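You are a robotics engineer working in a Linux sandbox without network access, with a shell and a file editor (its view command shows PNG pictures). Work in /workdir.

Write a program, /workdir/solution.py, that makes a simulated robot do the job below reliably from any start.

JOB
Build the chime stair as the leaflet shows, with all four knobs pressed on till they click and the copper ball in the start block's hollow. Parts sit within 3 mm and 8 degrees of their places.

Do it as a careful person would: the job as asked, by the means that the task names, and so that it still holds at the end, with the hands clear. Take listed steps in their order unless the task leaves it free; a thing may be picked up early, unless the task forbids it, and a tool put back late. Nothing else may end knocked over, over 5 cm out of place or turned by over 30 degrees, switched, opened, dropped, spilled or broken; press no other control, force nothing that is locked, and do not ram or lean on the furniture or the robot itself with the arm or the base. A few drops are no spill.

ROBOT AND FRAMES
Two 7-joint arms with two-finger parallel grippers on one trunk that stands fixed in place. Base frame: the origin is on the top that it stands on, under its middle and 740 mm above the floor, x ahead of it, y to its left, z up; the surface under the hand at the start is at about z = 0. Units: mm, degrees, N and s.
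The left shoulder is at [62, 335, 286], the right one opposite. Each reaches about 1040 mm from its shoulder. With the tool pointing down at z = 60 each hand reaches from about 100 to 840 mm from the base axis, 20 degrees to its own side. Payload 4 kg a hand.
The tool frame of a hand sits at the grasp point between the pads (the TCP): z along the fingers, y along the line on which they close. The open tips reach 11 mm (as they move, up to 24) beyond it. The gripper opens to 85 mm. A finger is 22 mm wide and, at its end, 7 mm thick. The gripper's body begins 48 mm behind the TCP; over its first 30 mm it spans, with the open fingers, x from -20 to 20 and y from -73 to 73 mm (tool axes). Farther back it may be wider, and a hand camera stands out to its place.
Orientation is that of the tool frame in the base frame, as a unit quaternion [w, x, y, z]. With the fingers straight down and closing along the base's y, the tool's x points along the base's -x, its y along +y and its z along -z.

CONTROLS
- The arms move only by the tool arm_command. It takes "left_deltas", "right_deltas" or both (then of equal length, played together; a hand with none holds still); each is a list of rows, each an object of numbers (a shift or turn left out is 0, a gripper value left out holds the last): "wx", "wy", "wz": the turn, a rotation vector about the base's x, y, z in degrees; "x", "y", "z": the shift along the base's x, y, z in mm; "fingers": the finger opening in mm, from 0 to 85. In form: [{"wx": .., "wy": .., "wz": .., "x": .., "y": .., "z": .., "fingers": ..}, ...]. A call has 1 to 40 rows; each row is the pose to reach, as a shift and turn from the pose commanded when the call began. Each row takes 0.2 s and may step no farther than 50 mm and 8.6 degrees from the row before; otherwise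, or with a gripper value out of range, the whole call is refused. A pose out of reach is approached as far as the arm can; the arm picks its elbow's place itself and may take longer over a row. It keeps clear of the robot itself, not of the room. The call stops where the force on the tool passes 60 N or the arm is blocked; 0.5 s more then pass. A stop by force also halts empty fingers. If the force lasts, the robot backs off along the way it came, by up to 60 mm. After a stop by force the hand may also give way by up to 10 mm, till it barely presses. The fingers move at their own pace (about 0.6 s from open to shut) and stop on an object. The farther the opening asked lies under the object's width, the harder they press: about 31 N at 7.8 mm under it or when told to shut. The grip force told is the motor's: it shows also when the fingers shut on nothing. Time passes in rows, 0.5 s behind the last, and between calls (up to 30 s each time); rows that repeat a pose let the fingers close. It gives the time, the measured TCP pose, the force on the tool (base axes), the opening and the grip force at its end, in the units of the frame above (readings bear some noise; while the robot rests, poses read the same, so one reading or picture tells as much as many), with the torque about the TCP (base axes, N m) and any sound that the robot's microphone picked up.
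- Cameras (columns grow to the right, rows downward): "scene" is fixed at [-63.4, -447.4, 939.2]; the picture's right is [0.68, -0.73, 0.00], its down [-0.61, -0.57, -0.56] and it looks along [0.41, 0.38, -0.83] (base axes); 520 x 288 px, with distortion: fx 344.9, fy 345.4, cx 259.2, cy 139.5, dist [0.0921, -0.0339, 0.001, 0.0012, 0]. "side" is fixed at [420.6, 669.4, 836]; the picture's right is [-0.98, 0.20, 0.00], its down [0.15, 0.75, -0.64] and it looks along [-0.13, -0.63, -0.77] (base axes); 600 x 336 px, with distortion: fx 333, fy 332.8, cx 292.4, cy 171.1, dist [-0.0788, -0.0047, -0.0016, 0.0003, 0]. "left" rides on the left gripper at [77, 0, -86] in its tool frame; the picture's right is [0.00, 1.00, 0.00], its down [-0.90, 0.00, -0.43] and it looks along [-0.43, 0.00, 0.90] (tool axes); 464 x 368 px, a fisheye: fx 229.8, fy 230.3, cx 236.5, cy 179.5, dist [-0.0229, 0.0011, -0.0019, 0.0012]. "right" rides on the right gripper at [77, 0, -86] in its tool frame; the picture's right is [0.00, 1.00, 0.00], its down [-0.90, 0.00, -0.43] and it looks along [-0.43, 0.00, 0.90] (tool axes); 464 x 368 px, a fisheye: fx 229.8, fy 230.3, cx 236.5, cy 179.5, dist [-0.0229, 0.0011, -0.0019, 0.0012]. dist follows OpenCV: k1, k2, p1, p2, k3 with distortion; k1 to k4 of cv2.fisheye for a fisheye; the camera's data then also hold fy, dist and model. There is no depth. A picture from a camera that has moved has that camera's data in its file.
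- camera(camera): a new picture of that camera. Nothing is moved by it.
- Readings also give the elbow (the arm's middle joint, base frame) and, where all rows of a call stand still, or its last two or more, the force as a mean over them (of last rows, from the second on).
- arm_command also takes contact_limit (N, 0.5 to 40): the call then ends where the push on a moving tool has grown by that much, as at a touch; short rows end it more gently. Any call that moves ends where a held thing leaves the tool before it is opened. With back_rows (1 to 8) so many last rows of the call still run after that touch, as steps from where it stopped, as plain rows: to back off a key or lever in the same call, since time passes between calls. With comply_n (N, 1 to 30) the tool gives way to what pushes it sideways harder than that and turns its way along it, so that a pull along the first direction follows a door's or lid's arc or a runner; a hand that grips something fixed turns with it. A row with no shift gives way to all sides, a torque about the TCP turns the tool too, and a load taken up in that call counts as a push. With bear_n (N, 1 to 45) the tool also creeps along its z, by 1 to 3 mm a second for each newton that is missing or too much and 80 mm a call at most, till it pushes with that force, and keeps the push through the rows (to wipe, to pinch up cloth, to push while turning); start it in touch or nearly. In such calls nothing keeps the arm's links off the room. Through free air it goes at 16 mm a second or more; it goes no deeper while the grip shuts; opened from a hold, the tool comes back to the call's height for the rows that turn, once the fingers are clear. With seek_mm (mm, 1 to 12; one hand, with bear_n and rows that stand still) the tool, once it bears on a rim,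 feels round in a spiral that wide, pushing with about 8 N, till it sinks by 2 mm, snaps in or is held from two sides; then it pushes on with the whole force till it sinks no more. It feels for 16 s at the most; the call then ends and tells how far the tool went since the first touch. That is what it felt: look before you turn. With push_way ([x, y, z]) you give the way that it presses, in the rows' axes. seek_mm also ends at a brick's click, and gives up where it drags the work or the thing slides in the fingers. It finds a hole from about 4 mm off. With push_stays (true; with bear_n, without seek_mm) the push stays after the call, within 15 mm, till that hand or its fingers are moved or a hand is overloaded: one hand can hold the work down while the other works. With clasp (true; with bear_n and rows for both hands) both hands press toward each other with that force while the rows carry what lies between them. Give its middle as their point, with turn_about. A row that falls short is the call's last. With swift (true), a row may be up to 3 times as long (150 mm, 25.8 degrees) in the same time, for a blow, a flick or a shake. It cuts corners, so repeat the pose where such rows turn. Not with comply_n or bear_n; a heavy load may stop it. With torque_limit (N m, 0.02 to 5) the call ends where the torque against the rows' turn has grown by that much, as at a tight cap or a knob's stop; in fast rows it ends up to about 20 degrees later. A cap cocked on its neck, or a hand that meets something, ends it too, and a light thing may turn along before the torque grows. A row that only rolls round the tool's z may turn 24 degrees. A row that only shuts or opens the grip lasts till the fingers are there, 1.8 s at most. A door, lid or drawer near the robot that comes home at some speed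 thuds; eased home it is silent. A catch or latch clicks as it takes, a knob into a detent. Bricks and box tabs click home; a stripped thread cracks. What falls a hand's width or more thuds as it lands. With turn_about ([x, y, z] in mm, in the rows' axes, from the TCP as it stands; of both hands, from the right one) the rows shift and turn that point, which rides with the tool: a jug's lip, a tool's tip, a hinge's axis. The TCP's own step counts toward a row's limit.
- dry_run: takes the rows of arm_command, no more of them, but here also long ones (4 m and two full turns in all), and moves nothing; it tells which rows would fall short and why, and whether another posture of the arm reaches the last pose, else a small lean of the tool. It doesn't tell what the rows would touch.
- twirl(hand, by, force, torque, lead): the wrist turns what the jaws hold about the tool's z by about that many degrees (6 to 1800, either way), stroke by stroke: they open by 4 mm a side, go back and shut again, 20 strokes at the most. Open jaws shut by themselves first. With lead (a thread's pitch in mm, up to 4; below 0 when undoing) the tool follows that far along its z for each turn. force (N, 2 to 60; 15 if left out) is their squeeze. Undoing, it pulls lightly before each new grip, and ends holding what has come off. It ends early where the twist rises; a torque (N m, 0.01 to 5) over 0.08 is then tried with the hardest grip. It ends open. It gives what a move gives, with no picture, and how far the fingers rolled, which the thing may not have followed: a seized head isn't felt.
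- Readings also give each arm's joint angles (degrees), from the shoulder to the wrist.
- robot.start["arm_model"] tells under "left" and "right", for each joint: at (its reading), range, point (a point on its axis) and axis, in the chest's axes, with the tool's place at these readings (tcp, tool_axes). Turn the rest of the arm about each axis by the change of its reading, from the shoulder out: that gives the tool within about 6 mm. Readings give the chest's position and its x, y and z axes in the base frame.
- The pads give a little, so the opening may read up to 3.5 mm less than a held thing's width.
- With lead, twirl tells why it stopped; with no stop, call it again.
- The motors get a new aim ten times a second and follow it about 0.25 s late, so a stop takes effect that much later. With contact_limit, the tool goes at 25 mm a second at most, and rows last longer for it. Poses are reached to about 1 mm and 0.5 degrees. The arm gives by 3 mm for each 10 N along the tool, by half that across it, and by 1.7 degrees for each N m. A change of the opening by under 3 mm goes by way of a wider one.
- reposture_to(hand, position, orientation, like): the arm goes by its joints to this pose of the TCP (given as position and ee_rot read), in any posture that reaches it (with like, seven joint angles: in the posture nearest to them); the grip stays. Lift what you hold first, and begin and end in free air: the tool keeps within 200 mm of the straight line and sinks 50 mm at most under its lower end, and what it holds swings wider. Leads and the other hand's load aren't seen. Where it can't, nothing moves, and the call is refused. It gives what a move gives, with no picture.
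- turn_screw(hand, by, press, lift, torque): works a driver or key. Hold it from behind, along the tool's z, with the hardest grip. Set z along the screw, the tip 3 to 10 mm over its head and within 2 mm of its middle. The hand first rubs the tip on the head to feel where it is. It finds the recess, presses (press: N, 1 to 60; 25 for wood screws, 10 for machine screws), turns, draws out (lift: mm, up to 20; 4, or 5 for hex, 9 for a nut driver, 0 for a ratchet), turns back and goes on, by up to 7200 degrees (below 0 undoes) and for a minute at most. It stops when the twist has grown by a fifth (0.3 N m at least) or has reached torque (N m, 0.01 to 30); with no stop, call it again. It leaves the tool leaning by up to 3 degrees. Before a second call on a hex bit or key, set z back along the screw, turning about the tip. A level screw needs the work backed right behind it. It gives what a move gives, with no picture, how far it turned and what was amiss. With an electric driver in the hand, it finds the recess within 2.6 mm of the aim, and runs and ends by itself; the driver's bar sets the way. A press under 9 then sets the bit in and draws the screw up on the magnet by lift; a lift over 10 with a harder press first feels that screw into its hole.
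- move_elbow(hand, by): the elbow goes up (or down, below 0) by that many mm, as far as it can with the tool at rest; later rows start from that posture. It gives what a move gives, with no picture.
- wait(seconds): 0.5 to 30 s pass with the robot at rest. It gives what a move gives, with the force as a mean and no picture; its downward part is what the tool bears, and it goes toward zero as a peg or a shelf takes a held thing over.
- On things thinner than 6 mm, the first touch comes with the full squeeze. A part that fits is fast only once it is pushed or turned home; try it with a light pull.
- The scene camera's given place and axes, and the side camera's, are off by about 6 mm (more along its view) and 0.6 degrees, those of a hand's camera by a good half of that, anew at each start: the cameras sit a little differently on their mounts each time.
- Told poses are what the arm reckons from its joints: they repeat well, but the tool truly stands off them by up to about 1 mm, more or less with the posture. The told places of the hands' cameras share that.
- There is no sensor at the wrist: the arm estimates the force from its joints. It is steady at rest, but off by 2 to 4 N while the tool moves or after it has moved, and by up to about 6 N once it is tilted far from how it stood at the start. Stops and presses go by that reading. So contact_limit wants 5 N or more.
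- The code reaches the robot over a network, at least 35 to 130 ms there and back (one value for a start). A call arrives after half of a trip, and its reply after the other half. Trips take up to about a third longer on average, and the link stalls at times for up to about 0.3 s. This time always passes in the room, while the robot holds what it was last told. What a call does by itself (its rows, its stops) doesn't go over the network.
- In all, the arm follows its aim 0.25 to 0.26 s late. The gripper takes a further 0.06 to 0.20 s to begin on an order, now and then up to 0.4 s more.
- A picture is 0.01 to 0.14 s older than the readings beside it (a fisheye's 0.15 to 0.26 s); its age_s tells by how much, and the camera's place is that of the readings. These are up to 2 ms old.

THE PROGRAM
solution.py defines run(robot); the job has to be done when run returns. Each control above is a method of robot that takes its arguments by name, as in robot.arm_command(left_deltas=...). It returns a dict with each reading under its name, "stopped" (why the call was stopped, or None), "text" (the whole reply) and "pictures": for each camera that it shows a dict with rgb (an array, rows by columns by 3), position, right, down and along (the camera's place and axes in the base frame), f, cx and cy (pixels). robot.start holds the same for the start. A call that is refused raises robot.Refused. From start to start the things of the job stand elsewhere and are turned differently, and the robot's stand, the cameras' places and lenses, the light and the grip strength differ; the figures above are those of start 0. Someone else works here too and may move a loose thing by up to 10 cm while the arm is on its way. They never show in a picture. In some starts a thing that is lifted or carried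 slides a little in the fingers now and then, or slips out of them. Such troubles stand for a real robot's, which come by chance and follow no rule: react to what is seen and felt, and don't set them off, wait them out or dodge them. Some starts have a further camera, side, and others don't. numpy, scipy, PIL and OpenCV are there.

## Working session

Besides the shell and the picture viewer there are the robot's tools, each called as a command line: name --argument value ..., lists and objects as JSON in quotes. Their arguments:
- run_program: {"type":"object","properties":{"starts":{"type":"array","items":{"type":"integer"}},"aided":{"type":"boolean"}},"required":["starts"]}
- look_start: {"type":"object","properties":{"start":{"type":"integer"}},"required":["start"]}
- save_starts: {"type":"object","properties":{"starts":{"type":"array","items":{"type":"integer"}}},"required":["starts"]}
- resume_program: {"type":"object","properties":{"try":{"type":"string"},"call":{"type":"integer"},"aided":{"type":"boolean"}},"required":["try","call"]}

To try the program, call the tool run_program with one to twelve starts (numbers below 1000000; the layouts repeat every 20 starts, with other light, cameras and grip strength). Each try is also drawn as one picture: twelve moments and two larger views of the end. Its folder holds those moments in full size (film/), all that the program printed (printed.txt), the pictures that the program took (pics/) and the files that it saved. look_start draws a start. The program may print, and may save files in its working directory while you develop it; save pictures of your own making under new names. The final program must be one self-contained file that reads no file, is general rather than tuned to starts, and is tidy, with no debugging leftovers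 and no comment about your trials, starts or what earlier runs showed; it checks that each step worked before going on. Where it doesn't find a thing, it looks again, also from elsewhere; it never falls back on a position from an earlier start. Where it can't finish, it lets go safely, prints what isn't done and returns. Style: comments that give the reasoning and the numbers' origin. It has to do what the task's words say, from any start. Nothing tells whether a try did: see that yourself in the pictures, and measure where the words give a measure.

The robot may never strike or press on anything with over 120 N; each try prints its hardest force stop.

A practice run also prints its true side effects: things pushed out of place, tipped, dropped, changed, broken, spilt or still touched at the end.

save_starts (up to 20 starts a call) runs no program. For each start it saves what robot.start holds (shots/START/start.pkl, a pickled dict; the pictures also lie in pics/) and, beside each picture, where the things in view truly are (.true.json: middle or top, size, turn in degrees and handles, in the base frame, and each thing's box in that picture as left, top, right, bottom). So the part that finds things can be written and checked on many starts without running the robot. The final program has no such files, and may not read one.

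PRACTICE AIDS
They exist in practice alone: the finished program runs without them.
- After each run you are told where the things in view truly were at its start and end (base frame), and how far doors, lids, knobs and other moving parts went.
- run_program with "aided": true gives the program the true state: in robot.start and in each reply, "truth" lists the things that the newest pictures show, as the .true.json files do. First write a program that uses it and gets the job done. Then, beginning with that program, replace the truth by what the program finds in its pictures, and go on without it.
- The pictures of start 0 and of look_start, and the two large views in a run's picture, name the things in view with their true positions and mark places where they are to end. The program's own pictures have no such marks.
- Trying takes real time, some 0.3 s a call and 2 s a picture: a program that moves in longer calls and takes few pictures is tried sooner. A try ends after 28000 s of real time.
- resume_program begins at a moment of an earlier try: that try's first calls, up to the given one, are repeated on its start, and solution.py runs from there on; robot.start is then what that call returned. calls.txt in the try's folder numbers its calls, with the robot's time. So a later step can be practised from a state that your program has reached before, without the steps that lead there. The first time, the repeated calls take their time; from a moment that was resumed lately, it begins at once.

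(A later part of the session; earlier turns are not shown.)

```bash
cd /workdir; cat src/a_frames.py src/b_shapes.py src/c_vision.py
```

```text
"""Build the chime stair with two arms and their hand cameras.

Every part is an edge model. It is found by sweeping that model over the pictures and
measured by fitting it to their edges. Just above its seat, the held part and the work are
measured in one picture, so that the errors of arm and camera cancel; force does the rest.

Lengths are in mm, angles in degrees, forces in N. Poses are 4 x 4 matrices. The parts'
sizes were measured by fitting these same models to close pictures from many sides.
"""
import collections
import contextlib
import copy
import functools
import itertools
import math
import re

import cv2
import numpy as np
from numpy.linalg import inv, norm
from scipy.spatial.transform import Rotation


# ---------------------------------------------------------------- poses

X, Y, Z = np.eye(3)


def placed(position, rotation):
    T = np.eye(4)
    T[:3, :3], T[:3, 3] = rotation.as_matrix(), position
    return T


def pose(x=0.0, y=0.0, z=0.0, wx=0.0, wy=0.0, wz=0.0):
    """The pose with this shift and this rotation vector."""
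    return placed((x, y, z), Rotation.from_rotvec([wx, wy, wz], degrees=True))


def numbers(T):
    """The inverse of pose()."""
    return np.r_[T[:3, 3], Rotation.from_matrix(T[:3, :3]).as_rotvec(degrees=True)]


def apply(T, points):
    return np.asarray(points, float) @ T[:3, :3].T + T[:3, 3]


def raised(T, height):
    return pose(z=height) @ T


def bearing(vector):
    """The direction of a vector, seen from above."""
    return math.degrees(math.atan2(vector[1], vector[0]))


def heading(T):
    return bearing(T[:3, 0])


def levelled(T, z):
    return pose(T[0, 3], T[1, 3], z, wz=heading(T))


def apart(A, B):
    """The level distance between two poses."""
    return norm(A[:2, 3] - B[:2, 3])


def turned(A, B):
    """The angle between two poses."""
    return norm(numbers(inv(A) @ B)[3:])


def tilt(T):
    return math.degrees(math.acos(np.clip(T[2, 2], -1, 1)))


def stood(up):
    """The shortest turn that makes the direction `up` point upward."""
    axis = unit(np.cross(up, Z) + 1e-6 * Y)
    return pose(0, 0, 0, *axis * math.degrees(math.acos(np.clip(unit(up)[2], -1, 1))))


def turns_about(point, *vectors):
    """No turn, and the turns by these rotation vectors about a point."""
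    return [pose(*point, *vector) @ pose(*-np.array(point)) for vector in [(0, 0, 0), *vectors]]


def by_first(entry):
    return entry[0]


def wrap(angle):
    return (angle + 180) % 360 - 180


def unit(v):
    return v / (norm(v, axis=-1, keepdims=True) + 1e-12)


def spoke(angle):
    return np.array([math.cos(math.radians(angle)), math.sin(math.radians(angle)), 0.0])


# ---------------------------------------------------------------- shapes

# An edge lies between a face and its neighbour. An OUTLINE shows while just one of the two is
# turned to the camera, a CREASE while both are, and a RIM whenever the face is. The light comes
# from above, so the last two need one face that is turned more upward than the other.
OUTLINE, RIM, CREASE = -1, 0, 1

# Tints: the mix of red, green and blue in which a face stands out from what is beside it.
LIGHT = (0.33, 0.33, 0.33)
DARK = (-0.33, -0.33, -0.33)
PLANK = (1.0, 0.0, -0.3)
WOOD = (0.8, 0.0, -0.8)
GREEN = (-0.5, 1.0, -0.5)
COPPER = (1.0, -0.2, -0.8)


class Shape:
    """Points on a thing's edges, for the cameras, and boxes that fill it, for hiding and
    for collisions. The origin is under its middle. It looks the same after `period` degrees."""

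    def __init__(self, period=360, convex=False, long=None, steep=False):
        self.period = period
        self.long = long                    # its long axis, if it is longer than the fingers open
        self.convex = convex                # if so, it can't hide an edge that faces the camera
        self.edges = np.zeros((0, 13))      # point, face's normal, neighbour's normal, tint, kind
        self.solids = []                    # (pose, half sizes)
        self.hue = None                     # in degrees, where only its colour tells it from others
        self.black = False                  # if so, that tells it from a shadow
        self.steep = steep                  # if so, nothing can come to rest on it

    def dot(self, point, face, neighbour, tint, kind):
        self.edges = np.vstack([self.edges, np.r_[point, face, neighbour, tint, kind]])

    def line(self, a, b, face, neighbour, tint, kind, spacing=3.0):
        a, b = np.asarray(a, float), np.asarray(b, float)
        count = max(1, round(norm(b - a) / spacing) - 1)
        for k in range(1, count + 1):
            self.dot(a + (b - a) * k / (count + 1), face, neighbour, tint, kind)

    def rectangle(self, T, a, b, tint, kind, hollow=False, inset=0.0, spacing=3.0):
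        """The edge of a face 2a by 2b in the xy plane of T, or of a hollow in that plane."""
        for out, along, far, half in ((X, Y, a, b), (Y, X, b, a)):
            for s in (-1, 1):
                ends = apply(T, [s * far * out + e * (half - inset) * along for e in (-1, 1)])
                outward = T[:3, :3] @ out * (-s if hollow else s)
                self.line(*ends, T[:3, 2], outward, tint, kind, spacing)

    def ring(self, centre, radius, tint, kind, hollow=False, count=16):
        for out in map(spoke, np.arange(count) * 360 / count):
            self.dot(centre + radius * out, Z, -out if hollow else out, tint, kind)

    def solid(self, xs, ys, zs, T=np.eye(4)):
        spans = np.array([xs, ys, zs], float)
        self.solids.append((T @ pose(*spans.mean(1)), np.ptp(spans, axis=1) / 2))

    def brick(self, a, b, height, tint, kinds):
        """The edges of a box 2a by 2b that stands on the origin."""
        for kind in kinds:
            self.rectangle(pose(z=height), a, b, tint, kind)
            self.rectangle(pose(wx=180), a, b, tint, kind)
            for u, v in itertools.product((-X, X), (-Y, Y)):
                self.line(a * u + b * v, a * u + b * v + height * Z, u, v, tint, kind)

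    def wall(self, x, y, radius, bottom, top, tint, spacing=2.5):
        """The outline of an upright cylinder, as that of a prism of 24 sides."""
        for angle in range(0, 360, 15):
            low, high = (np.array([x, y, z]) + radius * spoke(angle) for z in (bottom, top))
            self.line(low, high, spoke(angle + 7.5), spoke(angle - 7.5), tint, OUTLINE, spacing)

    def drum(self, x, y, radius, bottom, top, tint=None):
        """An upright cylinder. Its solid is a prism of 4 or 8 sides; with a tint, it has edges."""
        if radius < 4:
            self.solid((x - radius, x + radius), (y - radius, y + radius), (bottom, top))
        else:
            a, b = radius * 0.92, radius * 0.38
            for angle in (0, 45, 90, 135):
                self.solid((-a, a), (-b, b), (bottom, top), pose(x, y, wz=angle))
        if tint is not None:
            self.wall(x, y, radius, bottom, top, tint)
            self.ring((x, y, top), radius, tint, OUTLINE, count=24)
            for out in map(spoke, range(0, 360, 15)):
                self.dot((x, y, bottom) + radius * out, out, -Z, tint, OUTLINE)

    def add(self, other, T):
        """Make another shape, at T, a piece of this one."""
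        edges = other.edges.copy()
        edges[:, :3] = apply(T, edges[:, :3])
        for k in (3, 6):
            edges[:, k:k + 3] = edges[:, k:k + 3] @ T[:3, :3].T
        self.edges = np.vstack([self.edges, edges])
        self.solids += [(T @ S, half) for S, half in other.solids]

    def turned_to(self, sight, up):
        """The edges that the light brings out. The face that comes first is, for an outline, the
        one turned more towards `sight`, and for a crease the one turned more upward."""
        edges = self.edges.copy()
        kind, fold = edges[:, 12], edges[:, 3:6] - edges[:, 6:9]
        swap = (kind == OUTLINE) & ((sight * fold).sum(1) < 0) | (kind == CREASE) & (fold @ up < 0)
        edges[swap, 3:9] = np.roll(edges[swap, 3:9], 3, axis=1)
        return edges[(kind == OUTLINE) | (edges[:, 3:6] @ up > 0.3)]

    def facing(self, eye, up):
        """The edge points that show from `eye`, if nothing is in the way."""
        edges = self.turned_to(eye - self.edges[:, :3], up)
        face, neighbour = (((eye - edges[:, :3]) * edges[:, k:k + 3]).sum(1) for k in (3, 6))
        return edges[(face > 0) & (neighbour * edges[:, 12] >= 0)]

    def lying(self, up):
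        """The pose in which it lies on the origin with its direction `up` upward."""
        T = stood(up)
        x, y, _ = apply(T, self.middle)
        return pose(-x, -y, -apply(T, self.edges[:, :3])[:, 2].min()) @ T

    def middle(self):
        return (self.skin.min(0) + self.skin.max(0)) / 2

    def skin(self):
        """Points all over the solids, close together on the small ones."""
        points = []
        for T, half in self.solids:
            spacing = np.clip(half.min(), 4, 12)
            axes = [np.linspace(-h, h, 2 + int(2 * h / spacing)) for h in half]
            grid = np.stack(np.meshgrid(*axes), -1).reshape(-1, 3)
            points.append(apply(T, grid[(np.abs(grid) > half - 1e-6).any(1)]))
        return np.vstack(points)


class Sphere(Shape):
    def __init__(self, radius, tint):
        super().__init__(period=0, convex=True)
        self.radius = radius
        self.ring((0, 0, radius), radius, tint, RIM, count=24)
        self.drum(0, 0, radius, 0, 2 * radius)

    def facing(self, eye, up):
        """A ball's outline is the ring that lies across the line of sight. Its outermost
        0.45 mm mirror the surroundings and so lose their colour."""
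        sight = unit(eye - self.radius * Z)
        across = unit(np.cross(sight, [0.6, 0.8, 0.0]))
        edges = self.edges.copy()
        edges[:, 6:9] = self.edges[:, 6:8] @ np.array([across, np.cross(sight, across)])
        edges[:, 3:6] = sight
        edges[:, :3] = self.radius * Z + (self.radius - 0.45) * edges[:, 6:9]
        return edges


BASE_TOP = 22.0
SEAT = 16.0             # height of the floors of grooves and pockets
TRAY_FLOOR, TRAY_RIM, RAILS = 4.0, 10.5, 13.0
CLIPS = 88.5            # the stringers wait 27 to either side of this line on their tray
STEP = 27.0             # length of a stringer's step; each is 8 lower than the last
WASHER = 2.0            # a bar rests on washers this high
GROOVES = [pose(0, s * 35.3, SEAT, wz=-s * 4.88) for s in (-1, 1)]
BAR_LENGTHS = (150.0, 141.6, 133.6, 122.5, 115.7, 106.1)
BAR_COLOURS = {         # hue and tint
    'red': (2, (1.0, -0.5, -0.5)), 'orange': (27, (0.8, 0.0, -0.8)),
    'yellow': (53, (0.5, 0.5, -1.0)), 'green': (136, (-0.8, 0.8, 0.0)),
    'blue': (220, (-0.8, 0.0, 0.8)), 'purple': (272, (0.2, -0.9, 0.7))}
EYES = (np.array([-98.0, 0, 57]), np.array([98.0, 0, 0]))       # undersides of a fence's eyes
EYE_HEIGHT = 14.0
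EYE_FACES = [pose(*eye + EYE_HEIGHT * Z) for eye in EYES] + [pose(*eye, wy=180) for eye in EYES]
RAIL = pose(z=35.6, wy=16.2)        # the middle of a fence's rail, with x along it
POST = 21.8             # a post stands this high over its collar
HOLLOW = 3.0            # depth of the ball's hollow


def step_top(k):
    return 64.0 - 8 * k


def base_shape():
    """x runs from START to END; the grooves draw together towards END."""
    shape = Shape()
    top = pose(z=BASE_TOP)
    shape.rectangle(top, 134.5, 74.5, PLANK, RIM, inset=6, spacing=5)
    for groove in GROOVES:
        shape.rectangle(raised(groove, BASE_TOP - SEAT), 81.5, 6.35, PLANK, RIM, hollow=True)
    shape.rectangle(top @ pose(-106), 22.4, 25.45, PLANK, RIM, hollow=True)
    shape.rectangle(top @ pose(106), 21.4, 25.45, PLANK, RIM, hollow=True)
    shape.solid((-135, 135), (-75, 75), (0, BASE_TOP))
    return shape


def stringer_shape():
    """x runs from the high end to the low one."""
    shape = Shape(long=X)
    for k in range(6):
        top, a, b = step_top(k), (k - 3) * STEP, (k - 2) * STEP
        pin = (k - 2.5) * 27.1
        shape.solid((a, b), (-6, 6), (0, top))
        shape.drum(pin, 0, 1.7, top, top + 12)
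        shape.ring((pin, 0, top + WASHER), 5.0, DARK, OUTLINE, count=12)
        shape.ring((pin, 0, top), 5.0, DARK, CREASE, count=12)
        for side in (-Y, Y):
            shape.line((a, 0, top) + 6 * side, (b, 0, top) + 6 * side, Z, side, WOOD, OUTLINE)
            shape.line((a, 0, top) + 6 * side, (b, 0, top) + 6 * side, Z, side, PLANK, CREASE)
            shape.line((a, 0, 0) + 6 * side, (b, 0, 0) + 6 * side, side, -Z, WOOD, OUTLINE, 7)
            shape.line((b, 0, top - 8) + 6 * side, (b, 0, top) + 6 * side, side, X, WOOD, OUTLINE, 2)
        shape.line((b, -6, top), (b, 6, top), Z, X, PLANK, CREASE, 2)
    for end, top in ((-X, step_top(0)), (X, step_top(5))):
        foot = 81 * end
        shape.line(foot - 6 * Y, foot + 6 * Y, end, -Z, WOOD, OUTLINE, 2)
        shape.line(foot + (0, -6, top), foot + (0, 6, top), Z, end, WOOD, OUTLINE, 2)
        for side in (-Y, Y):
            shape.line(foot + 6 * side, foot + 6 * side + top * Z, end, side, WOOD, OUTLINE)
    shape.line((-81, -6, step_top(0)), (-81, 6, step_top(0)), Z, -X, PLANK, CREASE, 2)
    return shape


def bar_shape(k, hue, tint):
    """The bar for step k; it is long along y, and its holes match the pins on that step."""
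    shape = Shape(period=180, long=Y)
    shape.hue, half = hue, BAR_LENGTHS[k] / 2
    shape.brick(11, half, 5, tint, [OUTLINE])
    shape.solid((-11, 11), (-half, half), (0, 5))
    holes = Shape()
    for s in (-1, 1):
        holes.ring((0, s * (35.35 - (k - 2.5) * 2.305), 0), 2.55, DARK, RIM, count=12)
    for face in (pose(z=5), pose(wy=180)):
        shape.add(holes, face)
    return shape


def add_posts(shape, x, foot, collar):
    """Two posts, each with a collar on which a fence's eye rests."""
    for y in (-16, 16):
        shape.drum(x, y, 7, foot, collar)
        shape.ring((x, y, collar), 7, LIGHT, RIM)
        shape.drum(x, y, 3, collar, collar + POST - 1)
        shape.wall(x, y, 3, collar, collar + POST - 1, LIGHT)
        shape.ring((x, y, collar + POST - 0.5), 2.8, LIGHT, OUTLINE, count=12)


def block_shape():
    shape = Shape()
    shape.brick(22, 25, 78, LIGHT, [OUTLINE, CREASE])
    shape.solid((-22, 22), (-25, 25), (0, 78))
    shape.ring((-12, 0, 78), 6.6, LIGHT, RIM, hollow=True)
    add_posts(shape, 8, 78, 84.7)
    return shape


def box_shape():
    shape = Shape()
    shape.brick(21, 25, 25, LIGHT, [OUTLINE, CREASE])
    shape.rectangle(pose(z=25), 18, 22, LIGHT, RIM, hollow=True)
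    for s in (-1, 1):
        shape.solid((s * 18, s * 21), (-25, 25), (0, 25))
        shape.solid((-21, 21), (s * 22, s * 25), (0, 25))
    shape.solid((-21, 21), (-25, 25), (0, 3))
    add_posts(shape, -8, 3, 27.7)
    return shape


def fence_shape():
    """Two eyes and, between them, a square rail."""
    shape, hole, rail = Shape(long=X), Shape(), Shape()
    hole.ring((0, 0, 0), 3.4, GREEN, RIM, hollow=True, count=12)
    for x, y, z in EYES:
        shape.drum(x, y, 7, z, z + EYE_HEIGHT, GREEN)
< truncated lines 369-592 >
...   self.tool = placed(tcp, Rotation.from_matrix(axes @ CAMERA[:3, :3].T))
        self.mount = mount                  # how the camera truly sits, against its told place
        self.error = Guess(np.eye(4), [0.4] * 3 + [0.08] * 3)       # the arm's own error here
        rgb = np.asarray(picture['rgb'], np.float32)
        self.light = rgb * rgb / 255        # blurred edges are even-sided only in linear light
        self.log = np.log(rgb + 8)          # steps in this don't depend on lamp or colour cast
        self.free = self.free_area(gap)

    @property
    def T(self):
        return self.tool @ CAMERA @ self.error.T @ self.mount.T

    @property
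    def eye(self):
        return self.T[:3, 3]

    def project(self, points):
        q = apply(inv(self.T), points)
        r = np.hypot(q[..., 0], q[..., 1]) + 1e-9
        angle = np.arctan2(r, q[..., 2])
        bent = angle * np.polyval(np.r_[self.distortion[::-1], 1], angle * angle)
        return q[..., :2] * (bent / r)[..., None] * self.focal + self.middle

    def free_area(self, gap):
        """The pixels inside the lens's circle that don't show the hand itself."""
        free = np.zeros(self.log.shape[:2], np.uint8)
        cv2.circle(free, tuple(int(v) for v in self.middle), int(1.05 * self.focal[0]), 1, -1)
        free[:3] = free[-3:] = free[:, :3] = free[:, -3:] = 0
        corners = np.array(list(itertools.product((-1, 0, 1), repeat=3)))
        for T, half in hand_shape(round(gap)).solids[:9]:
            pixels = self.project(apply(self.tool @ T, corners * half))
            cv2.fillConvexPoly(free, cv2.convexHull(pixels.round().astype(np.int32)), 0)
        return cv2.erode(free, np.ones((7, 7), np.uint8))

    def sample(self, image, pixels, mode=cv2.INTER_LINEAR):
        if not pixels.size:
            return np.zeros(pixels.shape[:2] + image.shape[2:])
        return cv2.remap(image, pixels.astype(np.float32), None, mode)

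    def shows(self, points):
        pixels = self.project(np.reshape(points, (-1, 1, 3)))
        return self.sample(self.free, pixels, cv2.INTER_NEAREST)[:, 0] > 0

    def colour_match(self, shape, T):
        """How well a shape's middle has the colour it should, from 0 to 1. Glare falsifies a
        colour, so the dimmer points are asked."""
        points = apply(T, shape.middle + 0.7 * (shape.skin - shape.middle))
        points = points[self.shows(points)]
        if len(points) < len(shape.skin) / 4:
            return 0.0
        rgb = np.sqrt(self.sample(self.light, self.project(points[:, None]))[:, 0] * 255)
        value = rgb.max(1)
        if shape.black:         # a knob has under half of the picture's usual brightness
            usual = math.exp(np.median(self.log.max(2)[self.free > 0]))
            return np.interp((np.percentile(value, 15) + 8) / usual, (0.5, 0.7), (1, 0))
        dim = np.median(rgb[value <= np.median(value)], axis=0)
        miss = wrap(cv2.cvtColor(dim[None, None], cv2.COLOR_RGB2HSV)[0, 0, 0] - shape.hue)
        # Red, orange and yellow lie only 25 degrees apart.
        return math.exp(-(miss / (22 if shape.hue < 90 else 60)) ** 4)

    def shade(self, points, T, others):
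        """How dark some points of a level face show, if the face is at T; None unless all of it
        is in view, and at 20 degrees or more. The even slope of the hand's shadow is taken out."""
        plane, points = points + Z, apply(T, points)
        if (unit(self.eye - points[0]) @ T[:3, 2] < 0.34 or not self.shows(points).all()
                or others.hide(points, self.eye, -0.5).any()):
            return None
        light = self.sample(self.log, self.project(points[:, None]))[:, 0].mean(1)
        return plane @ np.linalg.lstsq(plane, light, rcond=None)[0] - light

    def table_corner(self):
        """The table is bluer than the walls, by 4 to 10 percent. Ahead and to the right, find
        where that ends. None if the picture doesn't show it."""
        xs, ys = np.arange(150.0, 900, 5), np.arange(-200.0, -900, -5)
        pixels = self.project(np.dstack([*np.meshgrid(xs, ys), np.zeros((len(ys), len(xs)))]))
        blue = self.sample(self.log @ np.float32([-1, 0.5, 0.5]), pixels)
        free = self.sample(self.free, pixels, cv2.INTER_NEAREST) > 0

        def foot(ticks, lines, masks):
            # The upper quartile of a line is the table's, even if a tray lies across most of it.
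            profile = [np.percentile(line[mask], 75) if mask.sum() > 8 else math.nan
                       for line, mask in zip(lines, masks)]
            fall = np.nan_to_num(np.convolve(profile, [-1] * 6 + [1] * 6, 'valid') / 6)
            steps = np.flatnonzero(fall > 0.02)         # the last one is the wall's
            return ticks[steps[-1] + 2] if len(steps) else None

        y = foot(ys, blue[:, xs < 650], free[:, xs < 650])
        if y is None:
            return None
        rows = (ys > y + 20) & (ys < y + 250)
        x = foot(xs[xs > 600], blue[rows][:, xs > 600].T, free[rows][:, xs > 600].T)
        return None if x is None else pose(x, y)

    def find_edges(self, shape, T, others, reach, grown=0.0):
        """Look across each visible edge of a shape that is `grown` by some pixels, within `reach`
        pixels, for the step in its tint. Gives the points, the edges' normals in the picture, the
        offsets in pixels, and weights from 0 (no step) to 1 (about a fifth of the brightness)."""
        edges = shape.facing(apply(inv(T), self.eye), T[2, :3])
        points = apply(T, edges[:, :3])
        face, out = edges[:, 3:6] @ T[:3, :3].T, edges[:, 6:9] @ T[:3, :3].T
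        pixels = self.project(points)
        along = self.project(points + unit(np.cross(face, out))) - pixels
        seen = self.shows(points) & (norm(along, axis=1) > 0.2)
        seen[seen] = ~others.hide(points[seen], self.eye, np.array([1.2, 1.2, -1.0]))
        if not shape.convex:
            seen[seen] = ~Solids([(shape, T)]).hide(points[seen], self.eye, -0.5)
        if not seen.any():
            return np.zeros((0, 3)), np.zeros((0, 2)), np.zeros(0), np.zeros(0)
        edges, points, pixels, along = edges[seen], points[seen], pixels[seen], unit(along[seen])
        normal = along[:, ::-1] * [-1, 1]
        normal *= np.sign(((self.project(points + out[seen]) - pixels) * normal).sum(1))[:, None]

        at = np.arange(-reach - 2, reach + 2.01, 0.5)
        across = pixels[:, None] + (at[:, None] + grown) * normal[:, None]
        # On the shiny ball, the highlight would outweigh the outline in linear light.
        shiny = isinstance(shape, Sphere)
        image = self.log if shiny else self.light
        colour = sum(self.sample(image, across + k * along[:, None]) for k in (-1.2, 0, 1.2))
        value = (colour * edges[:, None, 9:12]).sum(2)
        fall = value[:, :-4] + value[:, 1:-3] - value[:, 3:-1] - value[:, 4:]
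        at = at[2:-2]
        peak = (fall[:, 1:-1] >= fall[:, :-2]) & (fall[:, 1:-1] > fall[:, 2:])
        liking = np.where(peak, fall[:, 1:-1] * np.exp(-(at[1:-1] / reach) ** 2), 0)
        rows, best = np.arange(len(points)), liking.argmax(1) + 1
        before, top, after = (fall[rows, best + k] for k in (-1, 0, 1))
        offset = at[best] + 0.25 * (before - after) / np.minimum(before - 2 * top + after, -1e-6)
        contrast = top / (3 if shiny else colour[rows, best + 2].mean(1) + 10)
        weight = np.clip(contrast / 0.25 - 0.15, 0, 1) * (liking.max(1) > 0)
        return points, normal, np.where(weight > 0, offset, 0), weight

    def without(self, placed):
        """The picture with the edges of these (shape, pose) pairs blanked out where they show,
        so that they can't be taken for those of something else."""
        view = copy.copy(self)
        view.free = self.free.copy()
        for k, (shape, T) in enumerate(placed):
            points, normal, offset, weight = self.find_edges(
                shape, T, Solids(placed[:k] + placed[k + 1:]), 2)
            for pixel in (self.project(points) + offset[:, None] * normal)[weight > 0.3]:
                cv2.circle(view.free, pixel.round().astype(int).tolist(), 3, 0, -1)
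        return view

    def sweep(self, shape, centre, radius, z, yaws=None, keep=4, reverse=-1.0):
        """Slide and turn a shape's level edges over the plane at height z, within a square
        round `centre`. Gives the poses that match best. A step the wrong way counts `reverse`."""
        edges = shape.turned_to(Z, Z)
        edges = edges[(edges[:, 5] > 0.05) & (edges[:, 8] < 0.3) | (edges[:, 8] < -0.95)]
        edges = edges[::1 + len(edges) // 260]
        size = norm(edges[:, :2], axis=1).max()
        cell = float(np.clip(size / 20, 1.5, 4))
        cells, rim = 2 * int(radius / cell) + 1, int(size / cell) + 2
        ticks = (np.arange(cells + 2 * rim) - rim - cells // 2) * cell
        gx, gy = np.meshgrid(centre[0] + ticks, centre[1] + ticks)
        # An edge at the foot of a side shows on the camera's side, like a crease at its top.
        foot = edges[:, 8] < -0.95
        normals = np.where(foot[:, None], edges[:, 3:5], edges[:, 6:8])
        kinds = np.where(foot, CREASE, edges[:, 12])
        slopes, answers = {}, {}

        def answer(level, tint, kind, sector):
            """Real part: the step in this direction. Imaginary part: whether it is in view."""
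            if (level, tint) not in slopes:
                pixels = self.project(np.dstack([gx, gy, np.full_like(gx, z + level)]))
                image = self.sample(self.log @ np.float32(tint), pixels)
                slopes[level, tint] = (np.gradient(cv2.GaussianBlur(image, (0, 0), 0.8)),
                                       self.sample(self.free, pixels, cv2.INTER_NEAREST) > 0)
            if (level, tint, kind, sector) not in answers:
                (dy, dx), free = slopes[level, tint]
                nx, ny, _ = spoke(sector * 22.5)
                free = free & (kind * (nx * (self.eye[0] - gx) + ny * (self.eye[1] - gy)) >= 0)
                step = np.tanh(-(nx * dx + ny * dy) / 0.08)
                step = np.maximum(step, -reverse * step)
                answers[level, tint, kind, sector] = (free * (step + 1j)).astype(np.complex64)
            return answers[level, tint, kind, sector]

        if yaws is None:
            yaws = np.arange(0, max(shape.period, 1), min(10, 80 * cell / size))
        keys = [(4 * round(e[2] / 4), tuple(e[9:12]), kind) for e, kind in zip(edges, kinds)]
        best, best_yaw = np.full((cells, cells), -1.0), np.zeros((cells, cells))
        for yaw in yaws:
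            places = (apply(pose(wz=yaw), edges[:, :3]) / cell).round().astype(int) + rim
            sectors = np.round((np.degrees(np.arctan2(*normals.T[::-1])) + yaw) / 22.5) % 16
            total = np.zeros((cells, cells), np.complex64)
            for (i, j, _), key, sector in zip(places, keys, sectors):
                total += answer(*key, sector)[j:j + cells, i:i + cells]
            score = total.real / (total.imag + 0.2 * len(edges))
            best_yaw[score > best] = yaw
            best = np.maximum(best, score)
        found = []
        for _ in range(keep):
            j, i = np.unravel_index(best.argmax(), best.shape)
            if best[j, i] > 0.15:
                found.append(pose(gx[0, i + rim], gy[j + rim, 0], z, wz=best_yaw[j, i]))
            cv2.circle(best, (int(i), int(j)), int(min(size + 3, 20) / cell), -1, -1)
        return found


def fit(views, things, others=(), reaches=(5, 3, 2, 1.5), calibrate=False):
    """Move the guesses in `things`, a list of (shape, Guess), until their edges lie on those
    in the views: robust Gauss-Newton, with a search that narrows from round to round.
    `others` are (shape, pose) pairs that may stand in the way. With `calibrate`, the camera's
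    mount and the arm's error in each view are fitted too.
    Gives for each thing the share of its visible edge points that were met; a thing of which
    little is in view gets a low share."""
    guesses = [guess for _, guess in things]
    if calibrate:
        guesses += [view.error for view in views] + list({view.mount for view in views})
    column = {guess: 6 * k for k, guess in enumerate(guesses)}
    # Blur and shadows make a thing look a little fatter or leaner than it is, which must not be
    # taken for its distance. So each gets one more unknown: that growth, of 0.3 pixels or so.
    # The ball mirrors what is round it, and loses up to 1.5 pixels on the white block.
    growth = np.zeros(len(things))
    leeway = [1.0 if isinstance(shape, Sphere) else 0.3 for shape, _ in things]
    stiffness = np.concatenate([*(guess.spread for guess in guesses), leeway]) ** -2.0
    for reach in reaches:
        slopes, offsets, weights, owners = [], [], [], []
        for k, (shape, guess) in enumerate(things):
            rest = Solids([*others, *((s, g.T) for s, g in things if g is not guess)])
            for view in views:
                points, normal, offset, weight = view.find_edges(
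                    shape, guess.T, rest, reach, growth[k])
                pixels = view.project(points)
                pull = np.stack([((view.project(points + 0.1 * axis) - pixels) * normal).sum(1)
                                 for axis in (X, Y, Z)], 1) / 0.1
                slope = np.zeros((len(points), len(stiffness)))
                slope[:, k - len(things)] = 1
                for link, T, sign in ((guess, guess.frame, 1), (view.error, view.T, -1),
                                      (view.mount, view.T, -1)):
                    if link in column:
                        lever = np.radians(np.cross(points - T[:3, 3], pull))
                        slope[:, column[link]:column[link] + 6] = sign * np.hstack(
                            [pull @ T[:3, :3], lever @ T[:3, :3]])
                slopes.append(slope)
                offsets.append(offset)
                weights.append(weight)
                owners.append(np.full(len(points), k))
        J, offset, weight, owner = map(np.concatenate, (slopes, offsets, weights, owners))
        strayed = np.concatenate([*(guess.strayed() for guess in guesses), growth])
        step, miss = np.zeros(len(stiffness)), offset * 0
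        for _ in range(8):
            # Neighbouring points share their errors, so each counts as good to 0.7 pixels only.
            trust = weight / (1 + (miss / max(0.4, reach / 5)) ** 2) / 0.7 ** 2
            step = np.linalg.solve(J.T @ (J * trust[:, None]) + np.diag(stiffness),
                                   J.T @ (trust * offset) - stiffness * strayed)
            miss = offset - J @ step
        for guess in guesses:
            guess.frame = guess.frame @ pose(*step[column[guess]:column[guess] + 6])
        growth += step[-len(things):]
    met = np.minimum(2 * weight, 1) * (np.abs(miss) < 0.8)
    return [met[owner == k].sum() / ((owner == k).sum() + np.clip(len(shape.edges) / 20, 8, 15))
            for k, (shape, _) in enumerate(things)]
```

```bash
cd /workdir; sed -n 255,460p src/b_shapes.py; sed -n 1,30p src/c_vision.py
```

```text
def fence_shape():
    """Two eyes and, between them, a square rail."""
    shape, hole, rail = Shape(long=X), Shape(), Shape()
    hole.ring((0, 0, 0), 3.4, GREEN, RIM, hollow=True, count=12)
    for x, y, z in EYES:
        shape.drum(x, y, 7, z, z + EYE_HEIGHT, GREEN)
    for face in EYE_FACES:
        shape.add(hole, face)
    for u, v, kind in itertools.product((-Y, Y), (-Z, Z), (OUTLINE, CREASE)):
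        rail.line(4 * (u + v) - 92 * X, 4 * (u + v) + 92 * X, u, v, GREEN, kind, spacing=4)
    rail.solid((-95, 95), (-4, 4), (-4, 4))
    shape.add(rail, RAIL)
    return shape


def fence_stand_shape():
    """The two pegs on which a fence waits; its origin is the fence's."""
    shape = Shape()
    for x, y, z in EYES:
        shape.drum(x, y, 7, -6, z - 2)
        shape.drum(x, y, 1.5, z, z + 10)
    return shape


def knob_shape():
    shape = Shape(period=0, convex=True)
    shape.drum(0, 0, 7.5, 0, 13, DARK)
    shape.black = True
    return shape


def leaflet_shape():
    """An A3 sheet on a wedge that leans it back by 30 degrees; the origin is its foot."""
    shape = Shape(steep=True)
    sheet = pose(wy=-60) @ pose(148.5)
    shape.rectangle(sheet, 148.5, 210, LIGHT, RIM, spacing=10)
    shape.edges = shape.edges[shape.edges[:, 2] < 200]
    shape.solid((-148.5, 148.5), (-210, 210), (-120, 0), sheet)
    shape.solid((90, 200), (-210, 210), (0, 150))
    return shape


def walls_shape():
    """The two walls that meet at the table's far right corner."""
    shape = Shape(steep=True)
    shape.solid((0, 300), (-300, 1500), (0, 1500))
    shape.solid((-1000, 300), (-300, 0), (0, 1500))
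    return shape


def tray_shape():
    """A floor and a thin rim. The edges are those of the dark tray."""
    shape, a, b = Shape(period=180), 143, 148.5
    shape.rectangle(pose(z=TRAY_RIM), a, b, DARK, OUTLINE, inset=6, spacing=8)
    shape.solid((-a, a), (-b, b), (0, TRAY_FLOOR))
    for angle, far, half in ((0, a, b), (90, b, a), (180, a, b), (270, b, a)):
        side = pose(wz=angle)
        foot = apply(side, [(far, 6 - half, 0), (far, half - 6, 0)])
        shape.line(*foot, side[:3, 0], -Z, DARK, OUTLINE, 8)
        shape.solid((far - 3, far), (-half, half), (0, TRAY_RIM), side)
    return shape


def pale_tray_shape():
    """It has two rails for the bars, and two pairs of clips for each stringer."""
    shape = tray_shape()
    for y in (-82, -41):
        shape.solid((-140, 140), (y - 3, y + 3), (0, RAILS))
    for x, y, s in itertools.product((-55, 55), (CLIPS - 27, CLIPS + 27), (-1, 1)):
        shape.solid((x - 10, x + 10), (y + 6.5 * s, y + 9.5 * s), (0, 12))
    return shape


def table_shape():
    shape = Shape()
    shape.solid((-200, 1200), (-1200, 1200), (-100, 0))
    return shape


def mounts_shape():
    """The robot's trunk with its pole, and the columns of the two arms."""
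    shape = Shape(steep=True)
    shape.drum(0, 0, 54, 0, 140)
    shape.drum(-10, 0, 35, 0, 900)
    for y in (-330, 330):
        shape.drum(60, y, 54, 0, 340)
    return shape


def link_shape(length):
    """A link is 46 in radius; the rest is the room that one arm leaves the other."""
    shape = Shape()
    shape.drum(0, 0, 100, -60, length + 60)
    return shape


def idle_hand_shape():
    """All that a hand and its camera take up, and 35 to spare."""
    shape = Shape()
    shape.drum(0, 0, 135, -365, 25)
    return shape


def tip_reach(gap):
    """How far the finger tips stand beyond the TCP: they swing on links 57 mm long."""
    return math.sqrt(57.15 ** 2 - (gap / 2 - 5.2) ** 2) - 32.8


@functools.lru_cache(maxsize=None)
def hand_shape(gap):
    """Gripper, camera and wrist, in the tool's frame; the last two with 5 mm to spare."""
    shape = Shape()
    tip, pad = tip_reach(gap), gap / 2
    for s in (-1, 1):
        shape.solid((-11, 11), (s * pad, s * (pad + 7)), (tip - 6, tip))
        shape.solid((-11, 11), (s * pad, s * (pad + 13.5)), (tip - 40, tip - 6))
        shape.solid((-16, 16), (s * (pad + 3), s * (pad + 27)), (tip - 62, tip - 36))
        shape.solid((-20, 20), (s * (pad / 2 + 4), s * (pad / 2 + 50)), (-60, tip - 58))
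    shape.solid((-20, 20), (-73, 73), (-85, -55))
    shape.solid((-61, 103), (-27, 27), (-127, -79))
    shape.solid((-53, 85), (-53, 53), (-177, -133))
    shape.drum(0, 0, 46, -133, -80)
    shape.drum(0, 0, 51, -365, -133)
    return shape


class Solids:
    """The solids of several (shape, pose) pairs, ready for tests with many points."""

    def __init__(self, placed):
        solids = [(T @ S, half) for shape, T in placed for S, half in shape.solids]
        self.centre = np.array([T[:3, 3] for T, _ in solids]).reshape(-1, 3)
        self.axes = np.array([T[:3, :3] for T, _ in solids]).reshape(-1, 3, 3)
        self.half = np.array([half for _, half in solids]).reshape(-1, 3)

    def near(self, low, high):
        """Those that may reach into the box between two corners."""
        extent = np.einsum('kij,kj->ki', np.abs(self.axes), self.half)
        some = ((self.centre + extent > low) & (self.centre - extent < high)).all(1)
        return self.centre[some, None], self.axes[some], self.half[some, None]

    def clearance(self, points, enough):
        """The least distance from the points to a solid (below 0: inside), up to `enough`."""
        least = enough
        for centre, axes, half in zip(*self.near(points.min(0) - enough, points.max(0) + enough)):
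            out = np.abs((points - centre) @ axes) - half
            worst = out.max(1)
            close = worst < least
            if close.any():
                outside = norm(np.maximum(out[close], 0), axis=1)
                least = min(least, (outside + np.minimum(worst[close], 0)).min())
        return least

    def hide(self, points, eye, margin):
        """Which points are hidden from `eye` by a solid that is grown by `margin`."""
        ends = np.vstack([points, eye])
        centre, axes, half = self.near(ends.min(0) - 2, ends.max(0) + 2)
        start = (points - centre) @ axes
        way = (eye - centre) @ axes - start + 1e-9
        a, b = (-half - margin - start) / way, (half + margin - start) / way
        enter, leave = np.minimum(a, b).max(2), np.maximum(a, b).min(2)
        return ((enter < leave) & (leave > 0) & (enter < 1)).any(0)

    def screen(self, shape, T, eye):
        """Whether they stand in front of a good part of a shape."""
        return self.hide(apply(T, shape.skin) + Z, eye, 0.5).mean() > 0.25


class Relief:
    """A map of how high the things stand, each grown by `margin` to all sides. It leaves out
    those that are too tall to pass over."""

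    CELL, FIRST = 4.0, np.array([-400.0, -1100.0])

    def __init__(self, placed, margin):
        self.heights = np.zeros((350, 550), np.float32)
        solids = Solids(placed)
        for centre, axes, half in zip(solids.centre, solids.axes, solids.half + self.CELL / 2):
            extent = np.abs(axes) @ half
            if self.CELL < centre[2] + extent[2] < 300:
                (i0, i1), (j0, j1) = self.cells(np.array([centre - extent, centre + extent]))
                cells = np.dstack(np.mgrid[i0:i1 + 1, j0:j1 + 1]) * self.CELL + self.FIRST
                start = cells @ axes[:2] - centre @ axes        # upright lines through the cells
                a, b = ((s * half - start) / (axes[2] + 1e-9) for s in (-1, 1))
                enter, leave = np.minimum(a, b).max(2), np.maximum(a, b).min(2)
                patch = self.heights[i0:i1 + 1, j0:j1 + 1]
                patch[:] = np.maximum(patch, (leave - self.CELL / 2) * (enter < leave))
        disc = cv2.getStructuringElement(cv2.MORPH_ELLIPSE, [2 * round(margin / self.CELL) + 1] * 2)
        self.heights = cv2.dilate(self.heights, disc)

    def cells(self, points):
        cells = np.round((points[:, :2] - self.FIRST) / self.CELL).astype(int)
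        return tuple(np.clip(cells, 0, np.array(self.heights.shape) - 1).T)

    def under(self, points):
        return self.heights[self.cells(points)]


# ---------------------------------------------------------------- vision

CAMERA = pose(77, 0, -86, wy=-25.5) @ pose(wz=90)       # a hand camera, in its tool's frame


class Guess:
    """A pose to be fitted, and how far it may be off along and about the axes of `pivot`,
    a frame that rides with it."""

    def __init__(self, T, spread, pivot=np.eye(4)):
        self.pivot = pivot
        self.frame = self.prior = T @ pivot
        self.spread = np.array(spread, float)

    @property
    def T(self):
        return self.frame @ inv(self.pivot)

    def strayed(self):
        return numbers(inv(self.prior) @ self.frame)


class View:
    """A picture of a hand's fisheye camera."""

    def __init__(self, picture, tcp, mount, gap):
        self.focal = np.array([picture['f'], picture['fy']])
        self.middle = np.array([picture['cx'], picture['cy']])
        self.distortion = np.array(picture['dist'], float)
        # The camera's axes are told more finely than the tool's; the place is the tool's.
```

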